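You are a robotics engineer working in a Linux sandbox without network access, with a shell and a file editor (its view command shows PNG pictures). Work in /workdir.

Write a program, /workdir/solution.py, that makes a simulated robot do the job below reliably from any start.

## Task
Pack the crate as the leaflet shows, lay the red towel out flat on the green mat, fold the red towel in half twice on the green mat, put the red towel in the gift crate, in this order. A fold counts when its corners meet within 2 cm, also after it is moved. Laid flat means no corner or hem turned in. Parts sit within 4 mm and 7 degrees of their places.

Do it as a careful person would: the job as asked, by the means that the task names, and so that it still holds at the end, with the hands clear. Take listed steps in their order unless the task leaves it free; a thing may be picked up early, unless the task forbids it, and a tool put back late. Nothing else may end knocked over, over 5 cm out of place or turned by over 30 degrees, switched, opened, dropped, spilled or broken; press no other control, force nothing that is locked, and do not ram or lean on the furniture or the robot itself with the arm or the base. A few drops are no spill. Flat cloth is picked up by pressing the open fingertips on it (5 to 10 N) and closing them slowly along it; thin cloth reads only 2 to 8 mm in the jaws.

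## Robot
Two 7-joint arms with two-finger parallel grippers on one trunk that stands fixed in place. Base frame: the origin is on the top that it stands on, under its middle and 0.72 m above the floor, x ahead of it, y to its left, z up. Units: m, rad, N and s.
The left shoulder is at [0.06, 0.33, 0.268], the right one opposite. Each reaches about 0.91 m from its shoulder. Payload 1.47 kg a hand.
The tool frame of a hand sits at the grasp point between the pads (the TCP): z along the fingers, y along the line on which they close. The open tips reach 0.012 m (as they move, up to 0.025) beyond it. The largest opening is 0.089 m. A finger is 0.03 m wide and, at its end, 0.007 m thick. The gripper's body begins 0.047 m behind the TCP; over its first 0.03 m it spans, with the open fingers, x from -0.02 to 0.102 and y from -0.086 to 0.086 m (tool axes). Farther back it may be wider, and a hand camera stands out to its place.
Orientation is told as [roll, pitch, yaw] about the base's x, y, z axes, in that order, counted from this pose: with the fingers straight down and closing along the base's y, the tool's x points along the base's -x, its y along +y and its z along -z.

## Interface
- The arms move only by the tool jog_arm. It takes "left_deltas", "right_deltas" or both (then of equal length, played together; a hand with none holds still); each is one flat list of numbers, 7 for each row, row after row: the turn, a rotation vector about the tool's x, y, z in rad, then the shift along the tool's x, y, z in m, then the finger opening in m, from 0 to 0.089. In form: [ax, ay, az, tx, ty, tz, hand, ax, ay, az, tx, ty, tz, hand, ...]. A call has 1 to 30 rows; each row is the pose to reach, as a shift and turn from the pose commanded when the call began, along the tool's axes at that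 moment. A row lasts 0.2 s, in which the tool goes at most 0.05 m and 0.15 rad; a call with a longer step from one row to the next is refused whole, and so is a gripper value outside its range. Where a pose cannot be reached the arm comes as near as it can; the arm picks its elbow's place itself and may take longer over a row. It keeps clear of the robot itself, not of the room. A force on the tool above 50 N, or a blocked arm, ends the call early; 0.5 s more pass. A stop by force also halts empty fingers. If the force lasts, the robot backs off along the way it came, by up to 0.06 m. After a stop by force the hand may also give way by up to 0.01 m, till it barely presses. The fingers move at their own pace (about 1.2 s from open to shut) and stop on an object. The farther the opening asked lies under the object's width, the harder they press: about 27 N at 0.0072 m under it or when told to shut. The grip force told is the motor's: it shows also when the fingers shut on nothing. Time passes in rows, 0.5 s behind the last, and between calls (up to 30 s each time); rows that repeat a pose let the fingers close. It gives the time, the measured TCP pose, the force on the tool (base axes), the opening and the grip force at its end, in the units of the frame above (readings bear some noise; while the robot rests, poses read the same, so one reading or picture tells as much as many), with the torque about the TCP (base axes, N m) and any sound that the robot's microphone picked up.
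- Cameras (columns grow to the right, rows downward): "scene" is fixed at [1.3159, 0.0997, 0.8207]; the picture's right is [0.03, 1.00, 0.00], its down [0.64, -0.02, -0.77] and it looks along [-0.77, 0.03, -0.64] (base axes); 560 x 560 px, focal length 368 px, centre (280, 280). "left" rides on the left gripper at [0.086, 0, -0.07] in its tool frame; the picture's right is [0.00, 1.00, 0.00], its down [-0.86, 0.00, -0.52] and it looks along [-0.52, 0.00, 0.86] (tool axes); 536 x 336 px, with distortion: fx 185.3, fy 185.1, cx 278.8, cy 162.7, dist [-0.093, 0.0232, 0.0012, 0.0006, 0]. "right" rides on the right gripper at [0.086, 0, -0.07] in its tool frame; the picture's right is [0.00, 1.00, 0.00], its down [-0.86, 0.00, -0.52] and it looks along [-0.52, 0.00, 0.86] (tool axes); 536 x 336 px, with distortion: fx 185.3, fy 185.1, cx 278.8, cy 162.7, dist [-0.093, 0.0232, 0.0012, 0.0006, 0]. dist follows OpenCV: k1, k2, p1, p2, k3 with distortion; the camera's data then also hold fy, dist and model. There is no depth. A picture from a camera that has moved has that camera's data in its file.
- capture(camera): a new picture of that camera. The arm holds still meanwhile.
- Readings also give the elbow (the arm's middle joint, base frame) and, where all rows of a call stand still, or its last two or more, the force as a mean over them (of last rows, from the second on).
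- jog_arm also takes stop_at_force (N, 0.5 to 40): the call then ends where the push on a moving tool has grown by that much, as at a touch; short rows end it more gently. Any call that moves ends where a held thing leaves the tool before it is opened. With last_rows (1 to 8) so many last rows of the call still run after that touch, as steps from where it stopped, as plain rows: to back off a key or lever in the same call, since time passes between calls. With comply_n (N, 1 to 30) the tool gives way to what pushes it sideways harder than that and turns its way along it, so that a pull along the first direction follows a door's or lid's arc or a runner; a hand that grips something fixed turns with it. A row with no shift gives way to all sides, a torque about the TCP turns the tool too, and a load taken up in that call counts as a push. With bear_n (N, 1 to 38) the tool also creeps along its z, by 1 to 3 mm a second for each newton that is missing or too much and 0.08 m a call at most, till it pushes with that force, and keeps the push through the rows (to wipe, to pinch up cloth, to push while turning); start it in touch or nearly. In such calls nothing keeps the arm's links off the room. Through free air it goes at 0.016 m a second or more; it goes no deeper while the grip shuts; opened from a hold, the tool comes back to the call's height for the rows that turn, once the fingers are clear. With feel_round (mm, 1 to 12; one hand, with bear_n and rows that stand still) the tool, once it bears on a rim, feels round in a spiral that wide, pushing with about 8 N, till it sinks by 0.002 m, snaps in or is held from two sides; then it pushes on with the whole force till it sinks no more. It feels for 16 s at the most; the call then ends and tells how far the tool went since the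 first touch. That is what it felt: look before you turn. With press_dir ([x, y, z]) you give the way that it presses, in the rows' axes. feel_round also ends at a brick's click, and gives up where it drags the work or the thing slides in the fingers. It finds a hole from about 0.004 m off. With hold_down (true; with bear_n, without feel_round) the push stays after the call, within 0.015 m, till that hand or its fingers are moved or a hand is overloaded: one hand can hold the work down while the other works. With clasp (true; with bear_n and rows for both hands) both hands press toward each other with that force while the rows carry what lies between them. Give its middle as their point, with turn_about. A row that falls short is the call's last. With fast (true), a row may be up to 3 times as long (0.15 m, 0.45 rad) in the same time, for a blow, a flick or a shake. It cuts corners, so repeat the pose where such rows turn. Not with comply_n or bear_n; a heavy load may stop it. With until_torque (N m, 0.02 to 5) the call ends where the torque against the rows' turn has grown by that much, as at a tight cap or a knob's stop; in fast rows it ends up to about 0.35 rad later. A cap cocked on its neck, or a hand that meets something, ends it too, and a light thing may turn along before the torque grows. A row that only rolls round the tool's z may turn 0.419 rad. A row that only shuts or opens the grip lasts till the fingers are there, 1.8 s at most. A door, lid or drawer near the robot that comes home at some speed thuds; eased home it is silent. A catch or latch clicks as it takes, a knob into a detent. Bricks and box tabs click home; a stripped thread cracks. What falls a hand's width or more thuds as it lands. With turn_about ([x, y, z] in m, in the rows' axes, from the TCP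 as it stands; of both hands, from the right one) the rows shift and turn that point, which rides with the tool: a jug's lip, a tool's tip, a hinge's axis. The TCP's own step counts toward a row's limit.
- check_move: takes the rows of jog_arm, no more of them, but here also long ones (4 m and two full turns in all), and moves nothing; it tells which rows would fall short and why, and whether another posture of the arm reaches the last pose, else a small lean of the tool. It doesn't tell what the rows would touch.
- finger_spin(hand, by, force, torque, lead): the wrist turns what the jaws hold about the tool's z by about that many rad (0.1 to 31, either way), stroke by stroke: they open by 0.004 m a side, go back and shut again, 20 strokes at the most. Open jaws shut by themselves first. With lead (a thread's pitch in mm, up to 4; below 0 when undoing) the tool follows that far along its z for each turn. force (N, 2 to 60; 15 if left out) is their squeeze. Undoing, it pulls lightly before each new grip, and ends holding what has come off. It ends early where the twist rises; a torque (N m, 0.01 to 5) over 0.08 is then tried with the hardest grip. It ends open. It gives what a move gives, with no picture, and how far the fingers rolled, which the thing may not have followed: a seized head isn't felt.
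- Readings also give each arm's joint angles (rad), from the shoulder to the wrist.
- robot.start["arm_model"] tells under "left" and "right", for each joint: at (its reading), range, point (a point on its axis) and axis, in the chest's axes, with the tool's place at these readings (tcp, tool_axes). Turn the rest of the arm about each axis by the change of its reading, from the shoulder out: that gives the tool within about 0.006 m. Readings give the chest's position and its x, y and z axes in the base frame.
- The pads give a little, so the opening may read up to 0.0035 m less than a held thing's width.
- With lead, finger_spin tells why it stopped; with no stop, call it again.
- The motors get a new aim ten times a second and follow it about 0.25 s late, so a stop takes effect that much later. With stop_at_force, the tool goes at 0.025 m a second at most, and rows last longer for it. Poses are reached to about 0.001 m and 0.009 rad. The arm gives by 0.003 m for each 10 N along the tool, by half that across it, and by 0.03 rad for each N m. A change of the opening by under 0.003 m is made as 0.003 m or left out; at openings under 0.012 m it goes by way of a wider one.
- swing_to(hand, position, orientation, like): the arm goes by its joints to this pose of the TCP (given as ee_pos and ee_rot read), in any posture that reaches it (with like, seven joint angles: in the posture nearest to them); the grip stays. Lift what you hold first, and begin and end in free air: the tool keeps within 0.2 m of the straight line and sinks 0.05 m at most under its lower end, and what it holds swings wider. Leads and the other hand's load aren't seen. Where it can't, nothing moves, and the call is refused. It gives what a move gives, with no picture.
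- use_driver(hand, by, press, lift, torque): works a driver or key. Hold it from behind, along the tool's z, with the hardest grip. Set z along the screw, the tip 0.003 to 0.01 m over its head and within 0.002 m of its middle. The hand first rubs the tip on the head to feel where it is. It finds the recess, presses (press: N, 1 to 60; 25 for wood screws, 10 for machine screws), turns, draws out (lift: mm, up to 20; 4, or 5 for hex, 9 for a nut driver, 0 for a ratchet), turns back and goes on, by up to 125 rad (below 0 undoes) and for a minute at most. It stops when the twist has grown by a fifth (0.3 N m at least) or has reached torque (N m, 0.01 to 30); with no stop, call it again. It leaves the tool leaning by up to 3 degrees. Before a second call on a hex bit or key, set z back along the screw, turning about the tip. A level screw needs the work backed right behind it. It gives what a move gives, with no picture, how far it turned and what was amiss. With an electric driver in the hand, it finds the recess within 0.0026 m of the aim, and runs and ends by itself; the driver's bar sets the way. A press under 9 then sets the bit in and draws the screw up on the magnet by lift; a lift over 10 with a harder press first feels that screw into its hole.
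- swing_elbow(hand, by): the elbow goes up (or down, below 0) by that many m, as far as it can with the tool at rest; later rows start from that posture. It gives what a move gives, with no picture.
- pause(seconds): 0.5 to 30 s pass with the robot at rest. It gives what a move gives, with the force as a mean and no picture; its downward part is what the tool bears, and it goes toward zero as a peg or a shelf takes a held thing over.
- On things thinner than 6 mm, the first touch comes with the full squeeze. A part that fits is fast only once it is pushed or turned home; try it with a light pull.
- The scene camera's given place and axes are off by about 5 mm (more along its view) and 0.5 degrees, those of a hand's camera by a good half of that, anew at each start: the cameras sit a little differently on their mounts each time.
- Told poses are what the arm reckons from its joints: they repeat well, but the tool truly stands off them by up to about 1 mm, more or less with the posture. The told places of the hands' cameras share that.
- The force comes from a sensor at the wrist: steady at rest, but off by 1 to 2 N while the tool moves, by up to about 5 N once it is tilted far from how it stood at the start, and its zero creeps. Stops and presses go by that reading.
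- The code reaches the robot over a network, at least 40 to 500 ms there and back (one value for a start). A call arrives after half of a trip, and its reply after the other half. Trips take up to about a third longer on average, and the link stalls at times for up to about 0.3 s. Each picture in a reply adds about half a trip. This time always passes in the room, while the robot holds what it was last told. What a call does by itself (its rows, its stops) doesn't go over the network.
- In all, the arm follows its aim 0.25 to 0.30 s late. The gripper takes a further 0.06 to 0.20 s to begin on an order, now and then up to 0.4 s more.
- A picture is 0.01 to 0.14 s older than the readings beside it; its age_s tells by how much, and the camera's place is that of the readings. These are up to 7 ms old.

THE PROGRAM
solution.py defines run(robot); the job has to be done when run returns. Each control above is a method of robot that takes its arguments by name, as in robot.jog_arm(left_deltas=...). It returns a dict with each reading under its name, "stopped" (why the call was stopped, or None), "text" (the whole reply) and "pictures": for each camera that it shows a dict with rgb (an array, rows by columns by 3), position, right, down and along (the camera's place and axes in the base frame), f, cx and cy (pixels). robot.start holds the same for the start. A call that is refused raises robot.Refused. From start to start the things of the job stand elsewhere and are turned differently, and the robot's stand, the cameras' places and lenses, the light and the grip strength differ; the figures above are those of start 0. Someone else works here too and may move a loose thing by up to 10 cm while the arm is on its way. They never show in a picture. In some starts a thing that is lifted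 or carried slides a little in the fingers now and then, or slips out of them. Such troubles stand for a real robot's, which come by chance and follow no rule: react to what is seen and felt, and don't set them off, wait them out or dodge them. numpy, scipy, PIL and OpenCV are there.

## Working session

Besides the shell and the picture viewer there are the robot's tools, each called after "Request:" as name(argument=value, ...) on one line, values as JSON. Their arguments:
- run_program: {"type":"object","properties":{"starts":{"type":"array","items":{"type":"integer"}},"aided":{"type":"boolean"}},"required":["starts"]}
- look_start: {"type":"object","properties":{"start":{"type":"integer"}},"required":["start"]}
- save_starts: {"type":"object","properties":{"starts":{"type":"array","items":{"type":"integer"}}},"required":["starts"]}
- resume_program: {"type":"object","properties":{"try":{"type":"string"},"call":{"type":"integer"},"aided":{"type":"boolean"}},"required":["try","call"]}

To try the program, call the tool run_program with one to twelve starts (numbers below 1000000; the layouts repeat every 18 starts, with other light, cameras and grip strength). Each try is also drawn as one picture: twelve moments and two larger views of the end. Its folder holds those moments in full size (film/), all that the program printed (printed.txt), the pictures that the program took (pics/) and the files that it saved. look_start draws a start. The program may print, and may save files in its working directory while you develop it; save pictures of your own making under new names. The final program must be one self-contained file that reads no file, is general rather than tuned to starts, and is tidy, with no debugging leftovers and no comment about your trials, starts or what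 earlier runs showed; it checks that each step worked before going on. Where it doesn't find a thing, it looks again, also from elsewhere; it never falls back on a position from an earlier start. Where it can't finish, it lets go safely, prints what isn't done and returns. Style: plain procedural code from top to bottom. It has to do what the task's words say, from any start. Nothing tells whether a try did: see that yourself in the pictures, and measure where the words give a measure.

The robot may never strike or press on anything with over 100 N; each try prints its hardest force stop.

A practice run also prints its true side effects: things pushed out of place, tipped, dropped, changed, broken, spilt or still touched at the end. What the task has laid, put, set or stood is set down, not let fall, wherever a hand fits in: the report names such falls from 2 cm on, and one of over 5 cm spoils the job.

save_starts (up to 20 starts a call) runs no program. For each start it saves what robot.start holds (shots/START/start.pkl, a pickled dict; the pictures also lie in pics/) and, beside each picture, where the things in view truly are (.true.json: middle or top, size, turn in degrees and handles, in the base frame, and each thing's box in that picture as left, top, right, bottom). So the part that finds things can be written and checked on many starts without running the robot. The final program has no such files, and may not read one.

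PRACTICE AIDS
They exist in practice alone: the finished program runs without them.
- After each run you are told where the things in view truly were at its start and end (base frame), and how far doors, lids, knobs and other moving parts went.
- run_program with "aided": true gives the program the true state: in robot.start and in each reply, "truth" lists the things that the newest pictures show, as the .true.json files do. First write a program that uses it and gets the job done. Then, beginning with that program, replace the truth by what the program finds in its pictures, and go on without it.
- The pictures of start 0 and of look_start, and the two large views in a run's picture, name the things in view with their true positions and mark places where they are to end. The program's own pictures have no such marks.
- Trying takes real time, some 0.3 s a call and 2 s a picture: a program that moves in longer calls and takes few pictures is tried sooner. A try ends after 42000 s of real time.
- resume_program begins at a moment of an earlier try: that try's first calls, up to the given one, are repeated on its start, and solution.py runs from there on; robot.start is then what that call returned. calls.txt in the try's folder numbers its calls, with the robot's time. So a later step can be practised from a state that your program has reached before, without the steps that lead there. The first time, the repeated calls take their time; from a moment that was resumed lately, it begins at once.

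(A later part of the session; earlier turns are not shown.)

```bash
cd /workdir && ls && wc -l src/*.py dev/*.py && cat src/a_motion.py
```

```text
dev
lg.py
mont.py
pics
runs
shots
show.py
solution.py
src
start0
viz
  227 src/a_motion.py
  206 src/b_vision.py
  130 src/c_things.py
  261 src/d_pack.py
   93 dev/fit.py
   38 dev/h.py
   40 dev/kin.py
   24 dev/off.py
    9 dev/t1.py
    7 dev/t2.py
   21 dev/t3.py
   31 dev/tools.py
  107 dev/x.py
 1194 total
"""Packs the gift crate, lays the towel flat, folds it twice and puts it into the crate."""
import cv2
import numpy as np
from scipy import ndimage
from scipy.optimize import least_squares
from scipy.spatial.transform import Rotation
from scipy.special import expit

UP = np.array([0.0, 0.0, 1.0])
DOWN_POSE = np.diag([-1.0, 1.0, -1.0])      # tool axes at roll = pitch = yaw = 0
CAMERA_AT = np.array([0.086, 0.0, -0.07])   # hand camera, in the tool frame
CAMERA_AXES = np.array([[0, 1, 0], [-0.8558, 0, -0.5173], [-0.5173, 0, 0.8558]]).T
HANDS = ("left", "right")
OPEN = 0.089

state = {}      # the robot, its last readings, the openings asked and what was found so far


class Trouble(Exception):
    """A step could not be finished."""


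# ---------------------------------------------------------------- geometry

def turn(vector):
    return cv2.Rodrigues(np.asarray(vector, float))[0]


def turn_between(a, b):
    """Rotation vector, in base axes, that takes the axes a to the axes b."""
    return Rotation.from_matrix(b @ a.T).as_rotvec()


def along(angle):
    return np.array([np.cos(angle), np.sin(angle), 0.0])


def heading(vector):
    return np.arctan2(vector[1], vector[0])


def norm(vector):
    return float(np.linalg.norm(vector))


def unit(vector):
    return vector / max(norm(vector), 1e-9)


def wrap(angle, period=2 * np.pi):
    return (angle + period / 2) % period - period / 2


def at_height(point, z):
    return np.array([point[0], point[1], z])


def tool_axes(yaw, lean=(0, 0, 0)):
    """Fingers down at that yaw, then tipped toward the level vector lean by its length."""
    return turn(np.cross(lean, UP)) @ turn(yaw * UP) @ DOWN_POSE


def yaw_and_lean(axes):
    fingers = axes[:, 2]
    lean = unit(at_height(fingers, 0)) * np.arccos(np.clip(-fingers[2], -1, 1))
    return heading(-(turn(np.cross(UP, lean)) @ axes)[:, 0]), lean


# ---------------------------------------------------------------- moving the arms

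def pose(hand):
    now = state["now"]
    axes = Rotation.from_euler("xyz", now[hand + "_ee_rot"]).as_matrix() @ DOWN_POSE
    return np.array(now[hand + "_ee_pos"]), axes


def aim(hand):
    return state["aim"].get(hand) or pose(hand)


def opening(hand):
    return state["now"][hand + "_gripper_width"]


def force(hand):
    return np.array(state["now"][hand + "_force"])


def wrench(hand):
    return np.array([state["now"][hand + "_force"], state["now"][hand + "_ft_torque"]])


def shoulder(hand):
    return state["shoulder"][hand]


def deltas(hand, rows):
    """Rows of (place, axes, opening) in the form that the arm takes; turns may pass half a round."""
    (here, axes), flat, last = aim(hand), [], np.zeros(3)
    for place, row_axes, width in rows:
        twist = axes.T @ turn_between(axes, row_axes)
        last = min(twist, twist - 2 * np.pi * unit(twist), key=lambda other: norm(other - last))
        flat += [*last, *(axes.T @ (place - here)), width]
    return {hand + "_deltas": [float(value) for value in flat]}


def play(paths, **options):
    """Runs rows of (place, axes[, opening]) for one or both hands; tells whether it was stopped."""
    count = max(len(rows) for rows in paths.values())
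    for first in range(0, count, 30):
        orders = {}
        for hand, rows in paths.items():
            part = []
            for row in (rows + rows[-1:] * count)[first:min(first + 30, count)]:
                if len(row) > 2:
                    state["asked"][hand] = row[2]
                part.append((*row[:2], state["asked"][hand]))
            orders.update(deltas(hand, part))
            state["aim"][hand] = part[-1][:2]
        state["now"] = state["robot"].jog_arm(**orders, **options)
        for hand in paths:
            follow_aim(hand, bool(state["now"]["stopped"] or "bear_n" in options))
        if state["now"]["stopped"] or "out of reach" in state["now"]["text"]:
            return True
    return False


def follow_aim(hand, lost):
    """Keeps track of the commanded pose, which the readings only show in coarse steps."""
    (place, axes), (true_place, true_axes) = aim(hand), pose(hand)
    shift, twist = true_place - place, turn_between(axes, true_axes)
    lost = lost or norm(shift) > 0.01 or norm(twist) > 0.06
    share = 1.0 if lost else 0.2 if norm(force(hand)) < 1.5 else 0.0
    state["aim"][hand] = place + share * shift, turn(share * twist) @ axes


def line(start, end, step=0.04, count=None):
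    shift, twist = end[0] - start[0], turn_between(start[1], end[1])
    count = count or int(max(norm(shift) / step, norm(twist) / 0.13)) + 1
    return [(start[0] + shift * k / count, turn(twist * k / count) @ start[1])
            for k in range(1, count + 1)]


def polar(hand, place, axes):
    """A pose about the shoulder. The yaw is counted so that the last joint never meets its stop."""
    out = place - shoulder(hand)
    bearing = heading(out)
    yaw, lean = yaw_and_lean(axes)
    return np.r_[norm(out[:2]), bearing, place[2], (yaw - bearing) % (2 * np.pi),
                 (turn(-bearing * UP) @ lean)[:2]]


def arc(hand, start, end, step=0.04):
    """Rows that lead round the arm's own base instead of past it."""
    a, b = polar(hand, *start), polar(hand, *end)
    wrist = np.pi - state["wrist sense"][hand] * state["now"][hand + "_joint angles"][6]
    a[3] = wrist + wrap(a[3] - wrist)
    for count in range(1, 300):
        rows = []
        for k in range(count + 1):
            reach, bearing, z, yaw, lean_x, lean_y = a + (b - a) * k / count
            rows.append((at_height(shoulder(hand) + reach * along(bearing), z),
                         tool_axes(yaw + bearing, turn(bearing * UP) @ [lean_x, lean_y, 0])))
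        if all(norm(q[0] - p[0]) < step and norm(turn_between(p[1], q[1])) < 0.13
               for p, q in zip(rows, rows[1:])):
            return rows[1:]


def move(hand, place, axes=None, width=None, step=0.04, **options):
    if width is not None:
        state["asked"][hand] = width
    start = aim(hand)
    return play({hand: line(start, (place, start[1] if axes is None else axes), step)}, **options)


def travel(hand, place, axes, height, width=None):
    """Up to a clear height, round the base, and down to the place."""
    if width is not None:
        state["asked"][hand] = width
    start = aim(hand)
    lifted = (at_height(start[0], max(height, start[0][2])), start[1])
    above = (at_height(place, max(height, place[2])), axes)
    rows = line(start, lifted) if height > start[0][2] + 0.002 else []
    rows += arc(hand, lifted, above)
    rows += line(above, (place, axes)) if height > place[2] + 0.002 else []
    if play({hand: rows}):
        raise Trouble(f"the {hand} arm could not go where it was sent")
    raise_elbow(hand)


def descend(hand, z, touch, step=0.005):
    """Straight down to z, or till the push has grown by touch; tells whether it met something."""
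    place, axes = aim(hand)
    touched = move(hand, at_height(place, z), step=step, stop_at_force=touch)
    if touched:
        place, axes = line((place, axes), pose(hand), count=2)[0]
        state["aim"][hand] = at_height(place, pose(hand)[0][2]), axes
    return touched


def rise(hand, z):
    move(hand, at_height(aim(hand)[0], max(z, aim(hand)[0][2])))


def set_fingers(hand, width):
    play({hand: [(*aim(hand), width)]})


def can_reach(hand, place, axes):
    rows = arc(hand, aim(hand), (at_height(place, max(place[2], 0.15)), axes))
    rows = rows[::-1][::len(rows) // 10 + 1][::-1] + [(place, axes)]
    orders = deltas(hand, [(*row, state["asked"][hand]) for row in rows])
    return "short" not in state["robot"].check_move(**orders)["text"]


def wrist_turn(hand, place, yaw):
    """How far a yaw at that place turns the wrist from the middle of its range."""
    return abs(wrap(yaw - heading(place - shoulder(hand)) - np.pi))


def raise_elbow(hand):
    """Brings an elbow that has swung out sideways back over the line from shoulder to wrist."""
    place, axes = pose(hand)
    sideways = np.cross(UP, unit(at_height(place - 0.25 * axes[:, 2] - shoulder(hand), 0)))
    if abs((np.array(state["now"][hand + "_elbow"]) - shoulder(hand)) @ sideways) > 0.06:
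        state["now"] = state["robot"].swing_elbow(hand=hand, by=0.3)
        follow_aim(hand, True)
```

```bash
cd /workdir && cat src/b_vision.py src/c_things.py
```

```text
# ---------------------------------------------------------------- pictures

# Each colour: its range of hue in degrees, its least saturation, and weights on red, green and
# blue that make it stand out from the table.
COLOURS = {
    "wood": ((24, 44), 0.36, (1.0, 0.0, 0.0)),
    "green": ((105, 175), 0.12, (-1.0, 1.0, 0.0)),
    "blue": ((190, 240), 0.1, (-1.0, 0.0, 1.0)),
    "yellow": ((38, 62), 0.48, (0.0, 1.0, -1.2)),
    "pink": ((325, 360), 0.11, (1.0, -1.0, 0.0)),
    "purple": ((255, 310), 0.1, (0.0, -1.0, 1.0)),
    "white": ((0, 360), 0.0, (0.0, 0.0, 0.7)),
    "red": ((342, 376), 0.45, (1.0, -1.0, 0.0)),
}


def prepared(picture, hand):
    rgb = (np.asarray(picture["rgb"]) * state["gains"][hand]).astype(np.float32)
    hsv = cv2.cvtColor(cv2.GaussianBlur(rgb, (0, 0), 0.7) / 255, cv2.COLOR_RGB2HSV)
    fingers = (hsv[..., 2] < 0.27) & (hsv[..., 1] * hsv[..., 2] < 0.075)
    fingers[:172] = False
    fingers[274:] = True
    fingers = cv2.morphologyEx(fingers.astype(np.uint8), cv2.MORPH_OPEN, np.ones((3, 3)))
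    return {"hand": hand, "raw": picture, "rgb": rgb, "hsv": hsv,
            "free": cv2.dilate(fingers, np.ones((7, 7))) == 0,
            "told": (np.array(picture["position"]),
                     np.array([picture["right"], picture["down"], picture["along"]]).T),
            "focal": np.array([picture["f"], picture.get("fy", picture["f"])]),
            "centre": np.array([picture["cx"], picture["cy"]]), "dist": np.array(picture["dist"])}


def look(hand):
    return prepared(state["robot"].capture(camera=hand)["pictures"][hand], hand)


def viewpoint(eye, yaw, tilt):
    """The pose that puts the camera at eye, with the fingers tipped by tilt toward its side."""
    axes = tool_axes(yaw, -tilt * along(yaw))
    return eye - axes @ CAMERA_AT, axes


def camera(picture):
    """The camera's place and axes, corrected for how it really sits on its mount."""
    (place, axes), mount = picture["told"], state["mount"][picture["hand"]]
    return place + axes @ mount[:3], axes @ turn(mount[3:])


def project(picture, points):
    place, axes = camera(picture)
    seen = (points - place) @ axes
    x, y = (seen[..., k] / np.maximum(seen[..., 2], 1e-3) for k in (0, 1))
    k1, k2, p1, p2, k3 = picture["dist"]
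    r2 = x * x + y * y
    gain = 1 + r2 * (k1 + r2 * (k2 + r2 * k3))
    bent = np.stack([x * gain + 2 * p1 * x * y + p2 * (r2 + 2 * x * x),
                     y * gain + 2 * p2 * x * y + p1 * (r2 + 2 * y * y)], -1)
    return np.clip(picture["centre"] + picture["focal"] * bent, -5000, 5000)


def sample(image, pixels, border=cv2.BORDER_CONSTANT):
    flat = pixels.reshape(len(pixels), -1, 2).astype(np.float32)
    values = cv2.remap(image.astype(np.float32), flat, None, cv2.INTER_LINEAR, borderMode=border)
    return values.reshape(pixels.shape[:-1] + image.shape[2:])


def coloured(picture, colour):
    (low, high), least, _ = COLOURS[colour]
    hue, saturation, value = np.moveaxis(picture["hsv"], -1, 0)
    return ((hue - low) % 360 < high - low) & (saturation > least) & (value > 0.18)


def contrast(picture, colour):
    return picture["rgb"] @ np.array(COLOURS[colour][2], np.float32)


# ---------------------------------------------------------------- a rough search from above

CELL = 0.005


def grid(centre, reach, cell=CELL):
    steps = np.arange(-reach, reach + cell / 2, cell)
    return np.stack([*np.meshgrid(centre[0] + steps, centre[1] + steps, indexing="ij"),
                     np.zeros((len(steps), len(steps)))], -1)


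def votes(pictures, colour, heights, cells, ignore=None):
    """For each cell, the share of the views that show the colour at these heights above it."""
    hits, views = 0.0, 0.0
    for picture in pictures:
        free = picture["free"] & ~ignore(picture) if ignore else picture["free"]
        layers = np.dstack([coloured(picture, colour) & free, free])
        for z in heights:
            seen = sample(layers, project(picture, cells + z * UP))
            hits, views = hits + seen[..., 0], views + seen[..., 1]
    return hits / np.maximum(views, 1.3 * len(heights))


def search(layer, cells, size, yaws, count=1, margin=0.006):
    """The best (score, [x, y, yaw]) of a rectangle, or of a disc, that is full inside and empty around."""
    offsets = grid((0, 0), norm(size) / 2 + 0.035)
    scores = []
    for yaw in yaws:
        local = offsets @ turn(yaw * UP)
        beyond = (np.max(np.abs(local[..., :2]) - np.array(size) / 2, -1) if len(size) == 2
                  else np.linalg.norm(local, axis=-1) - size[0] / 2)
        inside, around = beyond < 0.002, (beyond > margin) & (beyond < margin + 0.014)
        kernels = [inside / inside.sum() - side / side.sum()
                   for side in (around & (local[..., 1] > 0), around & (local[..., 1] < 0))]
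        scores.append(np.min([cv2.filter2D(layer.astype(float), -1, kernel) for kernel in kernels], 0))
    best, which = np.max(scores, 0), np.argmax(scores, 0)
    found = []
    for _ in range(count):
        index = np.unravel_index(np.argmax(best), best.shape)
        found.append((best[index], np.r_[cells[index][:2], yaws[which[index]]]))
        best[np.linalg.norm(cells - cells[index], axis=-1) < 0.045] = -1
    return found


# ---------------------------------------------------------------- fitting outlines to pictures

def edge(start, end, face, other, spacing, least=1):
    """Samples (point, half length, face normal, face normal) of the edge between two faces."""
    start, end = np.array(start, float), np.array(end, float)
    count = max(least, round(norm(end - start) / spacing))
    step = (end - start) / count
    return [(start + (k + 0.5) * step, 0.35 * step, face, other) for k in range(count)]


def prism(corners, low, high, spacing):
    """The edges of an upright convex solid; its corners go round counter-clockwise."""
    corners = [at_height(corner, 0) for corner in corners]
    edges, least = [], 4 if len(corners) == 4 else 1
    for before, a, b in zip(corners[-1:] + corners, corners, corners[1:] + corners):
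        side, last_side = unit(np.cross(b - a, UP)), unit(np.cross(a - before, UP))
        edges += edge(a + high * UP, b + high * UP, UP, side, spacing, least)
        edges += edge(a + low * UP, b + low * UP, -UP, side, spacing, least)
        edges += edge(a + low * UP, a + high * UP, side, last_side, spacing)
    return np.array(edges)


def rectangle(length, width):
    return [np.array([x * length, y * width]) / 2 for x, y in ((1, 1), (-1, 1), (-1, -1), (1, -1))]


def level_frame(place):
    return at_height(place, 0), turn(place[2] * UP)


def find_edges(picture, outline, frame, colour, reach):
    """Which samples of the outline are in view and found, and where and across what they lie."""
    origin, axes = frame
    points, half, face, other = (outline[:, k] @ axes.T for k in range(4))
    points = points + origin
    sight = camera(picture)[0] - points
    on_outline = (((sight * face).sum(1) > 0) != ((sight * other).sum(1) > 0)) | (face == other).all(1)
    pixels = project(picture, points)
    tangent = project(picture, points + half) - pixels
    normal = tangent[:, ::-1] * [-1, 1] / (np.linalg.norm(tangent, axis=1, keepdims=True) + 1e-9)
    outward = project(picture, points + 1e-4 * (face + other)) - pixels
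    normal *= np.sign((normal * outward).sum(1, keepdims=True))
    across = np.arange(-reach - 1.5, reach + 1.6, 0.25)
    patch = (pixels[:, None, None] + across[:, None, None] * normal[:, None, None]
             + np.linspace(-1, 1, 5)[:, None] * tangent[:, None, None])
    profile = sample(contrast(picture, colour), patch, cv2.BORDER_REPLICATE).mean(2)
    fall = -4 * ndimage.gaussian_filter1d(profile, 2.5, axis=1, order=1)
    peak = np.argmax(fall[:, 6:-6], 1) + 6
    a, b, c = (fall[np.arange(len(peak)), peak + k] for k in (-1, 0, 1))
    offset = across[peak] + 0.125 * np.clip((a - c) / np.minimum(a - 2 * b + c, -1e-6), -2, 2)
    in_view = on_outline & (sample(picture["free"], pixels[:, None] + [[-3, -3], [3, 3]]).min(1) > 0.9)
    found = in_view & (b >= np.maximum(a, c)) & (b > 3.5)
    return in_view, found, pixels + offset[:, None] * normal, normal, np.minimum(b / 14, 1)


def fit(pictures, outline, colour, guess, reaches=(4, 2.5, 1.5), frame=level_frame, calibrate=False):
    """Moves a guess till the outline lies on the pictures' edges; also gives the share that does.

    With calibrate, the seat of the camera on its mount is found along with it.
    """
    hand, count = pictures[0]["hand"], len(guess)
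    values = np.r_[guess, state["mount"][hand] if calibrate else []]
    stiffness = np.r_[[150.0, 150.0, 15.0][:count], [100.0] * 3, [60.0] * 3][:len(values)]

    def misses(trial, edges, expected=None):
        if calibrate:
            state["mount"][hand] = trial[count:].copy()
        origin, axes = frame(trial[:count])
        gaps = [((project(picture, origin + outline[found, 0] @ axes.T) - pixels[found])
                 * normal[found]).sum(1) * (1 if expected is None else weight[found])
                for picture, (_, found, pixels, normal, weight) in zip(pictures, edges)]
        return np.concatenate(gaps if expected is None else gaps + [(trial - expected) * stiffness])

    for reach in reaches:
        edges = [find_edges(picture, outline, frame(values[:count]), colour, reach)
                 for picture in pictures]
        expected = np.r_[values[:count], np.zeros(6)][:len(values)]
        values = least_squares(misses, values, args=(edges, expected), loss="soft_l1",
                               f_scale=0.15 * reach, x_scale=1e-3, max_nfev=12).x
        gaps = misses(values, edges)
    in_view = sum(seen[0].sum() for seen in edges)
    return values[:count], (np.abs(gaps) < 0.6 * reaches[-1]).sum() / max(in_view, 8)


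def best_fit(pictures, outline, colour, guesses, reaches=(4, 2.5, 1.5)):
    return max((fit(pictures, outline, colour, guess, reaches) for guess in guesses),
               key=lambda result: result[1])
# ---------------------------------------------------------------- the things of the job

# The crate in its own frame: x across it, y from the back with the pocket to the front.
RIM, FLOOR, WALL = 0.0415, 0.005, 0.0056
HALF_WIDTH, HALF_DEPTH = 0.1178, 0.1347
GROOVE, RIB = 0.0054, 0.0058
SIDE_GROOVES_Y, BACK_GROOVES_X = -0.0559, 0.039
POCKET_HALF_WIDTH, POCKET_Y = 0.0288, -0.1431

MAT_SIZE, MAT_TOP, MAT_GREEN = (0.456, 0.346), 0.003, np.array([0.68, 1.0, 0.79])
RACK_TOP, BOARD_THICKNESS, TIN_WIDTH = 0.006, 0.004, 0.053

# Boards: colour, length and height. Tins: colour and height.
BOARDS = {"long divider": ("blue", 0.234, 0.05), "first short divider": ("yellow", 0.088, 0.05),
          "second short divider": ("yellow", 0.088, 0.05), "greeting board": ("white", 0.056, 0.085)}
DIVIDERS = list(BOARDS)[:3]
TINS = {"tea tin": ("green", 0.070), "candle tin": ("pink", 0.062), "cocoa tin": ("purple", 0.066)}

# Where the leaflet puts them: x, y and yaw in the crate's frame. A short divider's notch is ahead.
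CELLS_X, CELLS_Y = 0.0794, -0.0963
PLACES = {"long divider": (0.0, SIDE_GROOVES_Y, 0.0),
          "first short divider": (-BACK_GROOVES_X, -0.0899, np.pi / 2),
          "second short divider": (BACK_GROOVES_X, -0.0899, np.pi / 2),
          "tea tin": (CELLS_X, CELLS_Y, 0.0), "candle tin": (0.0, CELLS_Y, 0.0),
          "cocoa tin": (-CELLS_X, CELLS_Y, 0.0), "greeting board": (0.0, POCKET_Y, 0.0)}


def crate_outline():
    """The edges of the light top of the crate's walls, ribs and pocket."""
    edges = []

    def add(start, end, outward, spacing=0.018):
        outward = at_height(outward, 0)
        edges.extend(edge(at_height(start, RIM), at_height(end, RIM), outward, outward, spacing))

    x, y, groove_y = HALF_WIDTH, HALF_DEPTH, SIDE_GROOVES_Y
    for side in (-1, 1):
        add((side * x, 0.005 - y), (side * x, groove_y - 0.012), (-side, 0))
        add((side * x, groove_y + 0.012), (side * x, y - 0.005), (-side, 0))
        add((side * (x + WALL), -y), (side * (x + WALL), y), (side, 0))
        add((side * (x - 0.005), -y), (side * (BACK_GROOVES_X + 0.012), -y), (0, 1))
        add((side * x, -y - WALL), (side * (POCKET_HALF_WIDTH + 0.008), -y - WALL), (0, -1))
        add((side * POCKET_HALF_WIDTH, -y - WALL), (side * POCKET_HALF_WIDTH, -y - 2 * WALL), (-side, 0))
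        add((-POCKET_HALF_WIDTH, POCKET_Y + side * WALL / 2), (POCKET_HALF_WIDTH, POCKET_Y + side * WALL / 2),
            (0, -side), 0.01)
        for rib in (-1, 1):
            for off, facing in ((rib * GROOVE / 2, -rib), (rib * (GROOVE / 2 + RIB), rib)):
                add((side * x, groove_y + off), (side * (x - RIB), groove_y + off), (0, facing))
                add((side * BACK_GROOVES_X + off, -y), (side * BACK_GROOVES_X + off, RIB - y), (facing, 0))
    add((0.012 - BACK_GROOVES_X, -y), (BACK_GROOVES_X - 0.012, -y), (0, 1))
    add((0.005 - x, y), (x - 0.005, y), (0, -1))
    add((-x, y + WALL), (x, y + WALL), (0, 1))
    return np.array(edges)


def board_outline(name, foot):
    _, length, height = BOARDS[name]
    return prism(rectangle(length, BOARD_THICKNESS), foot, foot + height, 0.008)


def tin_outline(name, foot):
    corners = [TIN_WIDTH / 2 * along(angle) for angle in np.radians(np.arange(0, 360, 10))]
    return prism(corners, foot, foot + TINS[name][1], 0.012)


def mat_outline():
    return prism(rectangle(*MAT_SIZE), 0.0, MAT_TOP, 0.02)


def shifted(place, x, y, yaw=0.0):
    """A place (x, y, yaw) that is given in the frame of another."""
    return np.r_[(at_height(place, 0) + turn(place[2] * UP) @ [x, y, 0])[:2], place[2] + yaw]


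def mat_pixels(picture):
    corners = [at_height(shifted(state["mat"], *corner), MAT_TOP) for corner in rectangle(*MAT_SIZE)]
    rim = [a + share * (b - a) for a, b in zip(corners, corners[1:] + corners) for share in np.arange(0, 1, 0.05)]
    mask = np.zeros(picture["free"].shape, np.uint8)
    cv2.fillPoly(mask, [project(picture, np.array(rim)).astype(np.int32)], 1)
    return cv2.dilate(mask, np.ones((7, 7))) > 0


# ---------------------------------------------------------------- finding them

WORK_AREA = ((0.35, 0.05), 0.85)
HALF_TURN = np.radians(np.arange(0, 180, 3))


def spot_mat(pictures):
    cells = grid(*WORK_AREA)
    layer = votes(pictures, "green", [MAT_TOP], cells) + votes(pictures, "red", [MAT_TOP], cells)
    score, guess = search(layer, cells, MAT_SIZE, HALF_TURN)[0]
    return fit(pictures, mat_outline(), "green", guess, (6, 4, 3))[0] if score > 0.5 else None


def balance_colours(pictures):
    """Takes each camera's colour cast out of its pictures, with the mat's green as the measure."""
    for hand in HANDS:
        greens = [picture["rgb"][mat_pixels(picture) & coloured(picture, "green")]
                  for picture in pictures if picture["hand"] == hand]
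        if sum(map(len, greens)) > 2000:
            green = np.median(np.concatenate(greens), 0)
            state["gains"][hand] = state["gains"][hand] * MAT_GREEN * green[1] / green
    return [prepared(picture["raw"], picture["hand"]) for picture in pictures]


def spot_crate(pictures, area=WORK_AREA):
    cells = grid(*area)
    size = (2 * (HALF_WIDTH + WALL), 2 * (HALF_DEPTH + WALL))
    score, guess = search(votes(pictures, "wood", [RIM], cells), cells, size, HALF_TURN)[0]
    state["score"] = score
    return guess if score > 0.3 else None


def spot_tin(pictures, name, area=WORK_AREA):
    colour, height = TINS[name]
    cells = grid(*area)
    layer = votes(pictures, colour, [height], cells, mat_pixels if colour == "green" else None)
    score, guess = search(layer, cells, (TIN_WIDTH,), [0.0])[0]
    state["score"] = score
    return guess if score > 0.35 else None


def spot_boards(pictures, name, area=WORK_AREA, yaws=HALF_TURN, count=1):
    colour, length, height = BOARDS[name]
    cells = grid(*area)
    layer = votes(pictures, colour, RACK_TOP + height * np.array([0.4, 0.6, 0.8]), cells)
    found = search(layer, cells, (length, 0.01), yaws, count, margin=0.01)
    state["score"] = [f[0] for f in found]
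    return [guess for score, guess in found if score > 0.2]
```

```bash
cd /workdir && cat src/d_pack.py dev/h.py solution.py
```

```text
# ---------------------------------------------------------------- looking round

LOOK_HEIGHT, CARRY_HEIGHT = 0.34, 0.19


def look_round(bearings):
    pictures = []
    for hand, angles in bearings.items():
        for bearing in np.radians(angles):
            place = at_height(shoulder(hand) + 0.4 * along(bearing), LOOK_HEIGHT)
            travel(hand, place, tool_axes(bearing + np.pi, 0.6 * along(bearing)), LOOK_HEIGHT, OPEN)
            pictures.append(look(hand))
    return pictures


def park(hand):
    bearing = np.radians(15 if hand == "left" else -15)
    travel(hand, at_height(shoulder(hand) + 0.33 * along(bearing), LOOK_HEIGHT),
           tool_axes(bearing + np.pi), LOOK_HEIGHT)


def views_round(hand, place, z, height):
    """Pictures of a place from its four sides, as far as the arm reaches them."""
    yaws = sorted(place[2] + np.pi / 2 * np.arange(4),
                  key=lambda yaw: (yaw - heading(at_height(place, 0) - shoulder(hand))) % (2 * np.pi))
    pictures = []
    for yaw, eye_z in zip(yaws, z + np.array([0.0, 0.03, -0.02, 0.01])):
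        view = viewpoint(at_height(place, eye_z), yaw, 0.35)
        if wrist_turn(hand, view[0], yaw) < 2.7 and can_reach(hand, *view):
            travel(hand, *view, height, OPEN)
            pictures.append(look(hand))
    return pictures


def measure_crate(hand, guess):
    """Finds which way round the crate stands and, on its edges, how the hand's camera sits."""
    pictures = views_round(hand, guess, 0.25, 0.15)
    outline = crate_outline()
    guesses = [shifted(guess, 0, y, yaw) for yaw in (0, np.pi) for y in (-0.012, 0, 0.012)]
    place = best_fit(pictures[:1], outline, "wood", guesses, (9, 5, 3, 2))[0]
    place = fit(pictures, outline, "wood", place, (8, 6, 4), calibrate=True)[0]
    place = best_fit(pictures, outline, "wood", [place, shifted(place, 0, 0, np.pi)], (2, 1.5))[0]
    place, share = fit(pictures, outline, "wood", place, (3, 2, 1.5), calibrate=True)
    note("crate", place, share, state["mount"][hand] * 1e3, len(pictures))
    if share < 0.6:
        raise Trouble("the crate was not found")
    state["crate"] = place


# ---------------------------------------------------------------- boards

GRIP_DEPTH = 0.002      # of the grasp point under a board's top edge
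PLAY = 0.00075          # of a board in its slot, to each side


def grip_offset(name):
    """How far from a board's middle it is taken, so that its near end stays in the camera's view."""
    return max(0.0, BOARDS[name][1] / 2 - 0.092)


def refine_board(pictures, name, guess):
    guesses = [shifted(guess, x, 0) for x in (0, -0.01, 0.01)]
    place, share = best_fit(pictures, board_outline(name, RACK_TOP), BOARDS[name][0], guesses, (7, 4, 2.5, 1.5))
    note(name, place, share)
    return place


def measure_boards(hand, guess):
    """Looks at the rack from close by. Each place's yaw points to the short dividers' notches."""
    pictures = views_round(hand, guess, 0.26, CARRY_HEIGHT)
    area = (guess, 0.25)
    long = refine_board(pictures, "long divider", spot_boards(pictures, "long divider", area)[0])
    shorts = [refine_board(pictures, "first short divider", place)
              for place in spot_boards(pictures, "first short divider", area, [long[2]], 2)]
    for place in shorts:
        notch = [np.array([[at_height(shifted(place, x, 0), z) for z in (0.012, 0.018, 0.024)]])
                 for x in (0.034, -0.034)]
        ahead, behind = (sum(sample(contrast(picture, "yellow"), project(picture, points)).sum()
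                             for picture in pictures) for points in notch)
        note("notch", ahead, behind)
        place[2] += np.pi * (ahead > behind)
    middle = np.r_[np.mean(shorts, 0)[:2], shorts[0][2]]
    greeting = refine_board(pictures, "greeting board", shifted(middle, 0.11, 0, np.pi / 2))
    state["places"].update(zip(BOARDS, (long, *shorts, greeting)))


def place_in_crate(name):
    return shifted(state["crate"], *PLACES[name])


def follow_crate(hand):
    """Measures the crate from where the hand is; if it has been moved, finds it again from above."""
    picture = look(hand)
    place, share = fit([picture], crate_outline(), "wood", state["crate"], (7, 5, 3, 2, 1.5))
    note("crate", place * 1e3, round(share, 2))
    if share > 0.5:
        state["crate"] = place
        return picture
    raise Trouble("the crate was lost")


def board_yaws(hand, name):
    """The yaws for taking a board and for putting it in that turn the wrist least."""
    source, goal = state["places"][name], place_in_crate(name)
    pairs = [(source[2] + a, goal[2] + b) for a in (0, np.pi) for b in (0, np.pi) if a == b or "short" not in name]
    return min(pairs, key=lambda pair: max(wrist_turn(hand, at_height(place, 0), yaw)
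                                           for place, yaw in zip((source, goal), pair)))


def take_board(hand, name, yaw):
    colour, _, height = BOARDS[name]
    top, place = RACK_TOP + height, state["places"][name]
    travel(hand, at_height(place, top + 0.045) - grip_offset(name) * along(yaw), tool_axes(yaw),
           CARRY_HEIGHT, 0.025)
    place, share = fit([look(hand)], board_outline(name, RACK_TOP), colour, place, (4, 2.5, 1.5))
    note(name, place, share)
    yaw += wrap(place[2] - yaw, np.pi)
    move(hand, at_height(place, top + 0.03) - grip_offset(name) * along(yaw), tool_axes(yaw))
    if descend(hand, top - GRIP_DEPTH, 4.0):
        raise Trouble(f"the fingers met something at the {name}")
    set_fingers(hand, 0.0)


def held_frame(picture):
    """The frame of a held board's top, from the place of its middle along the tool's x."""
    axes = picture["told"][1] @ CAMERA_AXES.T
    place = picture["told"][0] - axes @ CAMERA_AT

    def frame(hold):
        return place + axes @ [hold[0], 0, -GRIP_DEPTH], axes @ DOWN_POSE
    return frame


def grip_pose(place, hold, z):
    """The hand's pose that brings the middle of a held board over a place (x, y, yaw)."""
    return at_height(place, z) + hold * along(place[2]), tool_axes(place[2])


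def entering(gaps, softness):
    """The chance of each end to enter its slot, for a board that is off by (along, across, skew)."""
    ends = np.array([-1, 1])
    lengthwise, across = gaps[..., :1] * ends, np.abs(gaps[..., 1:2] + gaps[..., 2:] * ends)
    return expit((PLAY - lengthwise) / softness) * expit((PLAY - across) / softness)


def slide_in(hand, name, place, hold):
    """Lowers a held board to the crate's floor. Each end that catches tells where its slot is not."""
    _, length, height = BOARDS[name]
    foot = height - GRIP_DEPTH
    slots = state["chance"].normal(size=(500, 3)) * [0.0007, 0.0007, 0.0004 if name in DIVIDERS else 0.0001]
    suits, belief = entering(slots[:, None] - slots, 0.0003).prod(-1), np.ones(len(slots))
    z = aim(hand)[0][2] - 0.006
    for _ in range(25):
        x, y, skew = slots[np.argmax(suits @ belief)]
        play({hand: [(at_height(aim(hand)[0], z + 0.003), aim(hand)[1]),
                     grip_pose(shifted(place, x, y, 2 * skew / length), hold, z + 0.003)]})
        unloaded = wrench(hand)
        descend(hand, FLOOR + foot - 0.004, 1.8, step=0.0015)
        tcp, axes = pose(hand)
        z = tcp[2]
        off = (tcp + axes @ [hold, 0, foot] - at_height(place, 0)) @ turn(place[2] * UP)
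        off[2] = wrap(yaw_and_lean(axes)[0] - place[2]) * length / 2
        if z - foot < FLOOR + 0.012:
            note("IN", name, round(z - foot, 4), off * 1e3)
            return True
        move(hand, aim(hand)[0] - 0.002 * UP, step=0.001)
        push, torque = (wrench(hand) - unloaded) @ axes
        if push[2] < -1.0:
            contact = hold - (foot * push[0] - torque[1]) / push[2]
            caught = contact * np.array([-1, 1]) > -0.27 * length
            belief *= (1 - 0.95 * caught * entering(off - slots, 0.00015)).prod(-1)
            note("foot", round(z - foot, 4), off * 1e3, round(push[2], 1), round(contact, 3))
    return False


def put_board(hand, name, yaw):
    colour, _, height = BOARDS[name]
    hold, z = -grip_offset(name), FLOOR + 0.05 + 0.012 + height - GRIP_DEPTH

    def goal():
        place = place_in_crate(name)
        return np.r_[place[:2], yaw + wrap(place[2] - yaw, np.pi)]

    travel(hand, *grip_pose(goal(), hold, z), CARRY_HEIGHT)
    picture = follow_crate(hand)
    (seen,), share = fit([picture], board_outline(name, -height), colour, [hold], (6, 3, 1.5), held_frame(picture))
    note("hold", round(seen * 1e3, 2), round(share, 2), [(t["centre"], t["tilt"], t["foot_top_z"]) for t in thing(name.replace("first ", "").replace("second ", ""))], pose(hand)[0])
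    hold = seen if name in DIVIDERS else hold
    if not slide_in(hand, name, goal(), hold):
        raise Trouble(f"the {name} did not go in")
    set_fingers(hand, 0.012)
    rise(hand, z)


# ---------------------------------------------------------------- tins

TIN_GRIP_DEPTH = 0.004


def leaning(yaw, lean):
    """Fingers down, tipped toward the camera's side, so that the hand's body stays high."""
    return tool_axes(yaw, -lean * along(yaw))


def tin_grip(hand, name):
    """A yaw and lean that reach a tin and keep the open fingers off its neighbours."""
    place = at_height(state["places"][name], TINS[name][1] - TIN_GRIP_DEPTH)
    others = [at_height(other, place[2]) for key, other in state["places"].items() if key != name]
    out = place - shoulder(hand)

    def cost(grip):
        tips = [place + side * 0.05 * along(grip[0] + np.pi / 2) for side in (-1, 1)]
        room = min([0.075] + [norm(tip - other) for tip in tips for other in others])
        return grip[1] + 0.1 * wrist_turn(hand, place, grip[0]) - 40 * room

    grips = [(heading(out) + np.pi + aside, lean) for aside in np.radians(np.arange(-90, 91, 15))
             for lean in (0.0, 0.2, 0.4, 0.6) if norm(out[:2]) < 0.7 + 0.27 * lean * np.cos(aside)]
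    for yaw, lean in sorted(grips, key=cost)[:12]:
        if can_reach(hand, place, leaning(yaw, lean)):
            return yaw, lean
    raise Trouble(f"the {name} is out of reach")


def take_tin(hand, name):
    colour, height = TINS[name]
    yaw, lean = tin_grip(hand, name)
    axes, place = leaning(yaw, lean), state["places"][name]
    travel(hand, at_height(place, height) - 0.07 * axes[:, 2], axes, CARRY_HEIGHT, OPEN)
    picture = look(hand)
    place, share = fit([picture], tin_outline(name, 0.0), colour, place[:2], (14, 8, 4, 2), round_frame)
    note(name, place, share, yaw, lean, thing(name))
    grip = at_height(place, height - TIN_GRIP_DEPTH)
    move(hand, grip - 0.04 * axes[:, 2], width=0.075)
    if move(hand, grip, step=0.005, stop_at_force=4.0):
        raise Trouble(f"the fingers met something at the {name}")
    set_fingers(hand, TIN_WIDTH - 0.008)
    del state["places"][name]
    return lean


def round_frame(place):
    return at_height(place, 0), np.eye(3)


def put_tin(hand, name, lean):
    colour, height = TINS[name]
    seated = FLOOR + height - TIN_GRIP_DEPTH
    goal = at_height(place_in_crate(name), seated)
    yaws = sorted(state["crate"][2] + np.pi / 2 * np.arange(4), key=lambda yaw: wrist_turn(hand, goal, yaw))
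    yaw = next(yaw for yaw in yaws if can_reach(hand, goal, leaning(yaw, lean)))
    axes = leaning(yaw, lean)
    travel(hand, goal + 0.07 * UP, axes, CARRY_HEIGHT)
    picture = follow_crate(hand)
    tcp = held_frame(picture)(np.zeros(3))[0]
    place, share = fit([picture], tin_outline(name, tcp[2] - GRIP_DEPTH + TIN_GRIP_DEPTH - height), colour, tcp[:2], (6, 3, 2), round_frame)
    note(name, "held", (place - tcp[:2]) * 1e3, share, yaw, thing(name))
    goal = at_height(place_in_crate(name), seated)
    move(hand, goal + 0.06 * UP)
    descend(hand, seated - 0.004, 3.0, step=0.003)
    set_fingers(hand, TIN_WIDTH + 0.006)
    rise(hand, seated + 0.06)
"dev harness: builds the solution from src/ and logs each call"
import glob,time,numpy as np,pickle
np.set_printoptions(precision=4,suppress=True,linewidth=170)
LOG=[]
class Spy:
    def __init__(s,robot): s.r=robot; s.Refused=robot.Refused; s.start=robot.start; s.truth=robot.start.get('truth'); s.f=open('log.txt','a'); s.n=0
    def __getattr__(s,name):
        def call(**kw):
            t=time.time(); s.n+=1
            try: r=getattr(s.r,name)(**kw)
            except s.r.Refused as e:
                print(s.n,name,'REFUSED',e,file=s.f,flush=True); raise
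            if 'truth' in r: s.truth=r['truth']
            if name=='capture': print(s.n,name,kw,file=s.f,flush=True); return r
            if name=='check_move': print(s.n,name,r['text'],file=s.f,flush=True); return r
            extra=[l for l in r['text'].split('\n') if not l.startswith(('time_s','left_','right_','chest','left joints','right joints'))]
            hs=[h for h in('left','right') if h+'_deltas' in kw or kw.get('hand')==h] or ['left','right']
            o={k:v for k,v in kw.items() if 'deltas' not in k and k not in('like','position','orientation','hand')}
            for h in hs:
                print(f"{s.n} {name[:5]} t={r['time_s']} ({time.time()-t:.0f}) {h[0]} n={len(kw.get(h+'_deltas',[]))//7} p={r[h+'_ee_pos']} r={r[h+'_ee_rot']} F={r[h+'_force']} T={r[h+'_ft_torque']} w={r[h+'_gripper_width']} g={r[h+'_grip_force']} q={np.round(r[h+'_joint angles'],2).tolist()}",o or '',extra or '',file=s.f,flush=True)
            return r
        return call
    def note(s,*a): print('#',*a,file=s.f,flush=True)
def source(): return '\n\n'.join(open(f).read() for f in sorted(glob.glob('/workdir/src/*.py')))
exec(compile(source(),'src','exec'),globals())
def init(robot):
    spy=Spy(robot); st=robot.start
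    state.update(robot=spy,now=st,aim={},places={},chance=np.random.default_rng(0),mount={h:np.zeros(6) for h in HANDS},gains={h:np.ones(3) for h in HANDS},asked={h:(min(OPEN,st[h+'_gripper_width']) if st[h+'_grip_force']<3 else 0.0) for h in HANDS},
        shoulder={'left':np.array([.06,.33,.268]),'right':np.array([.06,-.33,.268])})
    mod=pickle.load(open('/workdir/shots/0/start.pkl','rb'))['arm_model']
    state['wrist sense']={h:np.sign(np.dot(mod[h]['axis'][6],mod[h]['tool_axes'][2])) for h in HANDS}
    return spy
def note(*a): state['robot'].note(*a)
def thing(name): return [t for t in state['robot'].truth if t['name']==name]
s_=np.sqrt(.5); U=np.array([-s_,s_,0]); V=np.array([s_,s_,0]); MAT=np.array([0.29,0.368,0.003])
def M(u,v,z=0.): return MAT+u*U+v*V+z*UP
def toM(p): d=np.array(p)-MAT; return np.array([d@U,d@V,d[2]])
rad=np.radians
import sys; sys.path.insert(0,'/workdir')
from dev.h import *
def run(robot):
    r=init(robot); h='left'
    P=[prepared(robot.start['pictures'][k],k) for k in HANDS]+look_round({'right':[20]}); park('right')
    P+=look_round({'left':[-30,15,60,105]})
    state['mat']=spot_mat(P); P=balance_colours(P)
    for n in TINS: state['places'][n]=spot_tin(P,n,((0.5,0.0),0.45))
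    measure_crate(h,spot_crate(P))
    name='long divider'; g=spot_boards(P,name)[0]; sh=spot_boards(P,'first short divider',(g,0.2),[g[2]],2)
    measure_boards(h,np.r_[(g[:2]+np.mean(sh,0)[:2])/2,g[2]])
    for name in PLACES:
        if name in BOARDS:
            a,b=board_yaws(h,name); take_board(h,name,a); del state['places'][name]; put_board(h,name,b)
        else: put_tin(h,name,take_tin(h,name))
    views_round(h,state['crate'],0.27,0.2)
    pickle.dump({k:state[k] for k in('crate','mount','gains','mat','places')},open('state.pkl','wb'))
    park(h)
```

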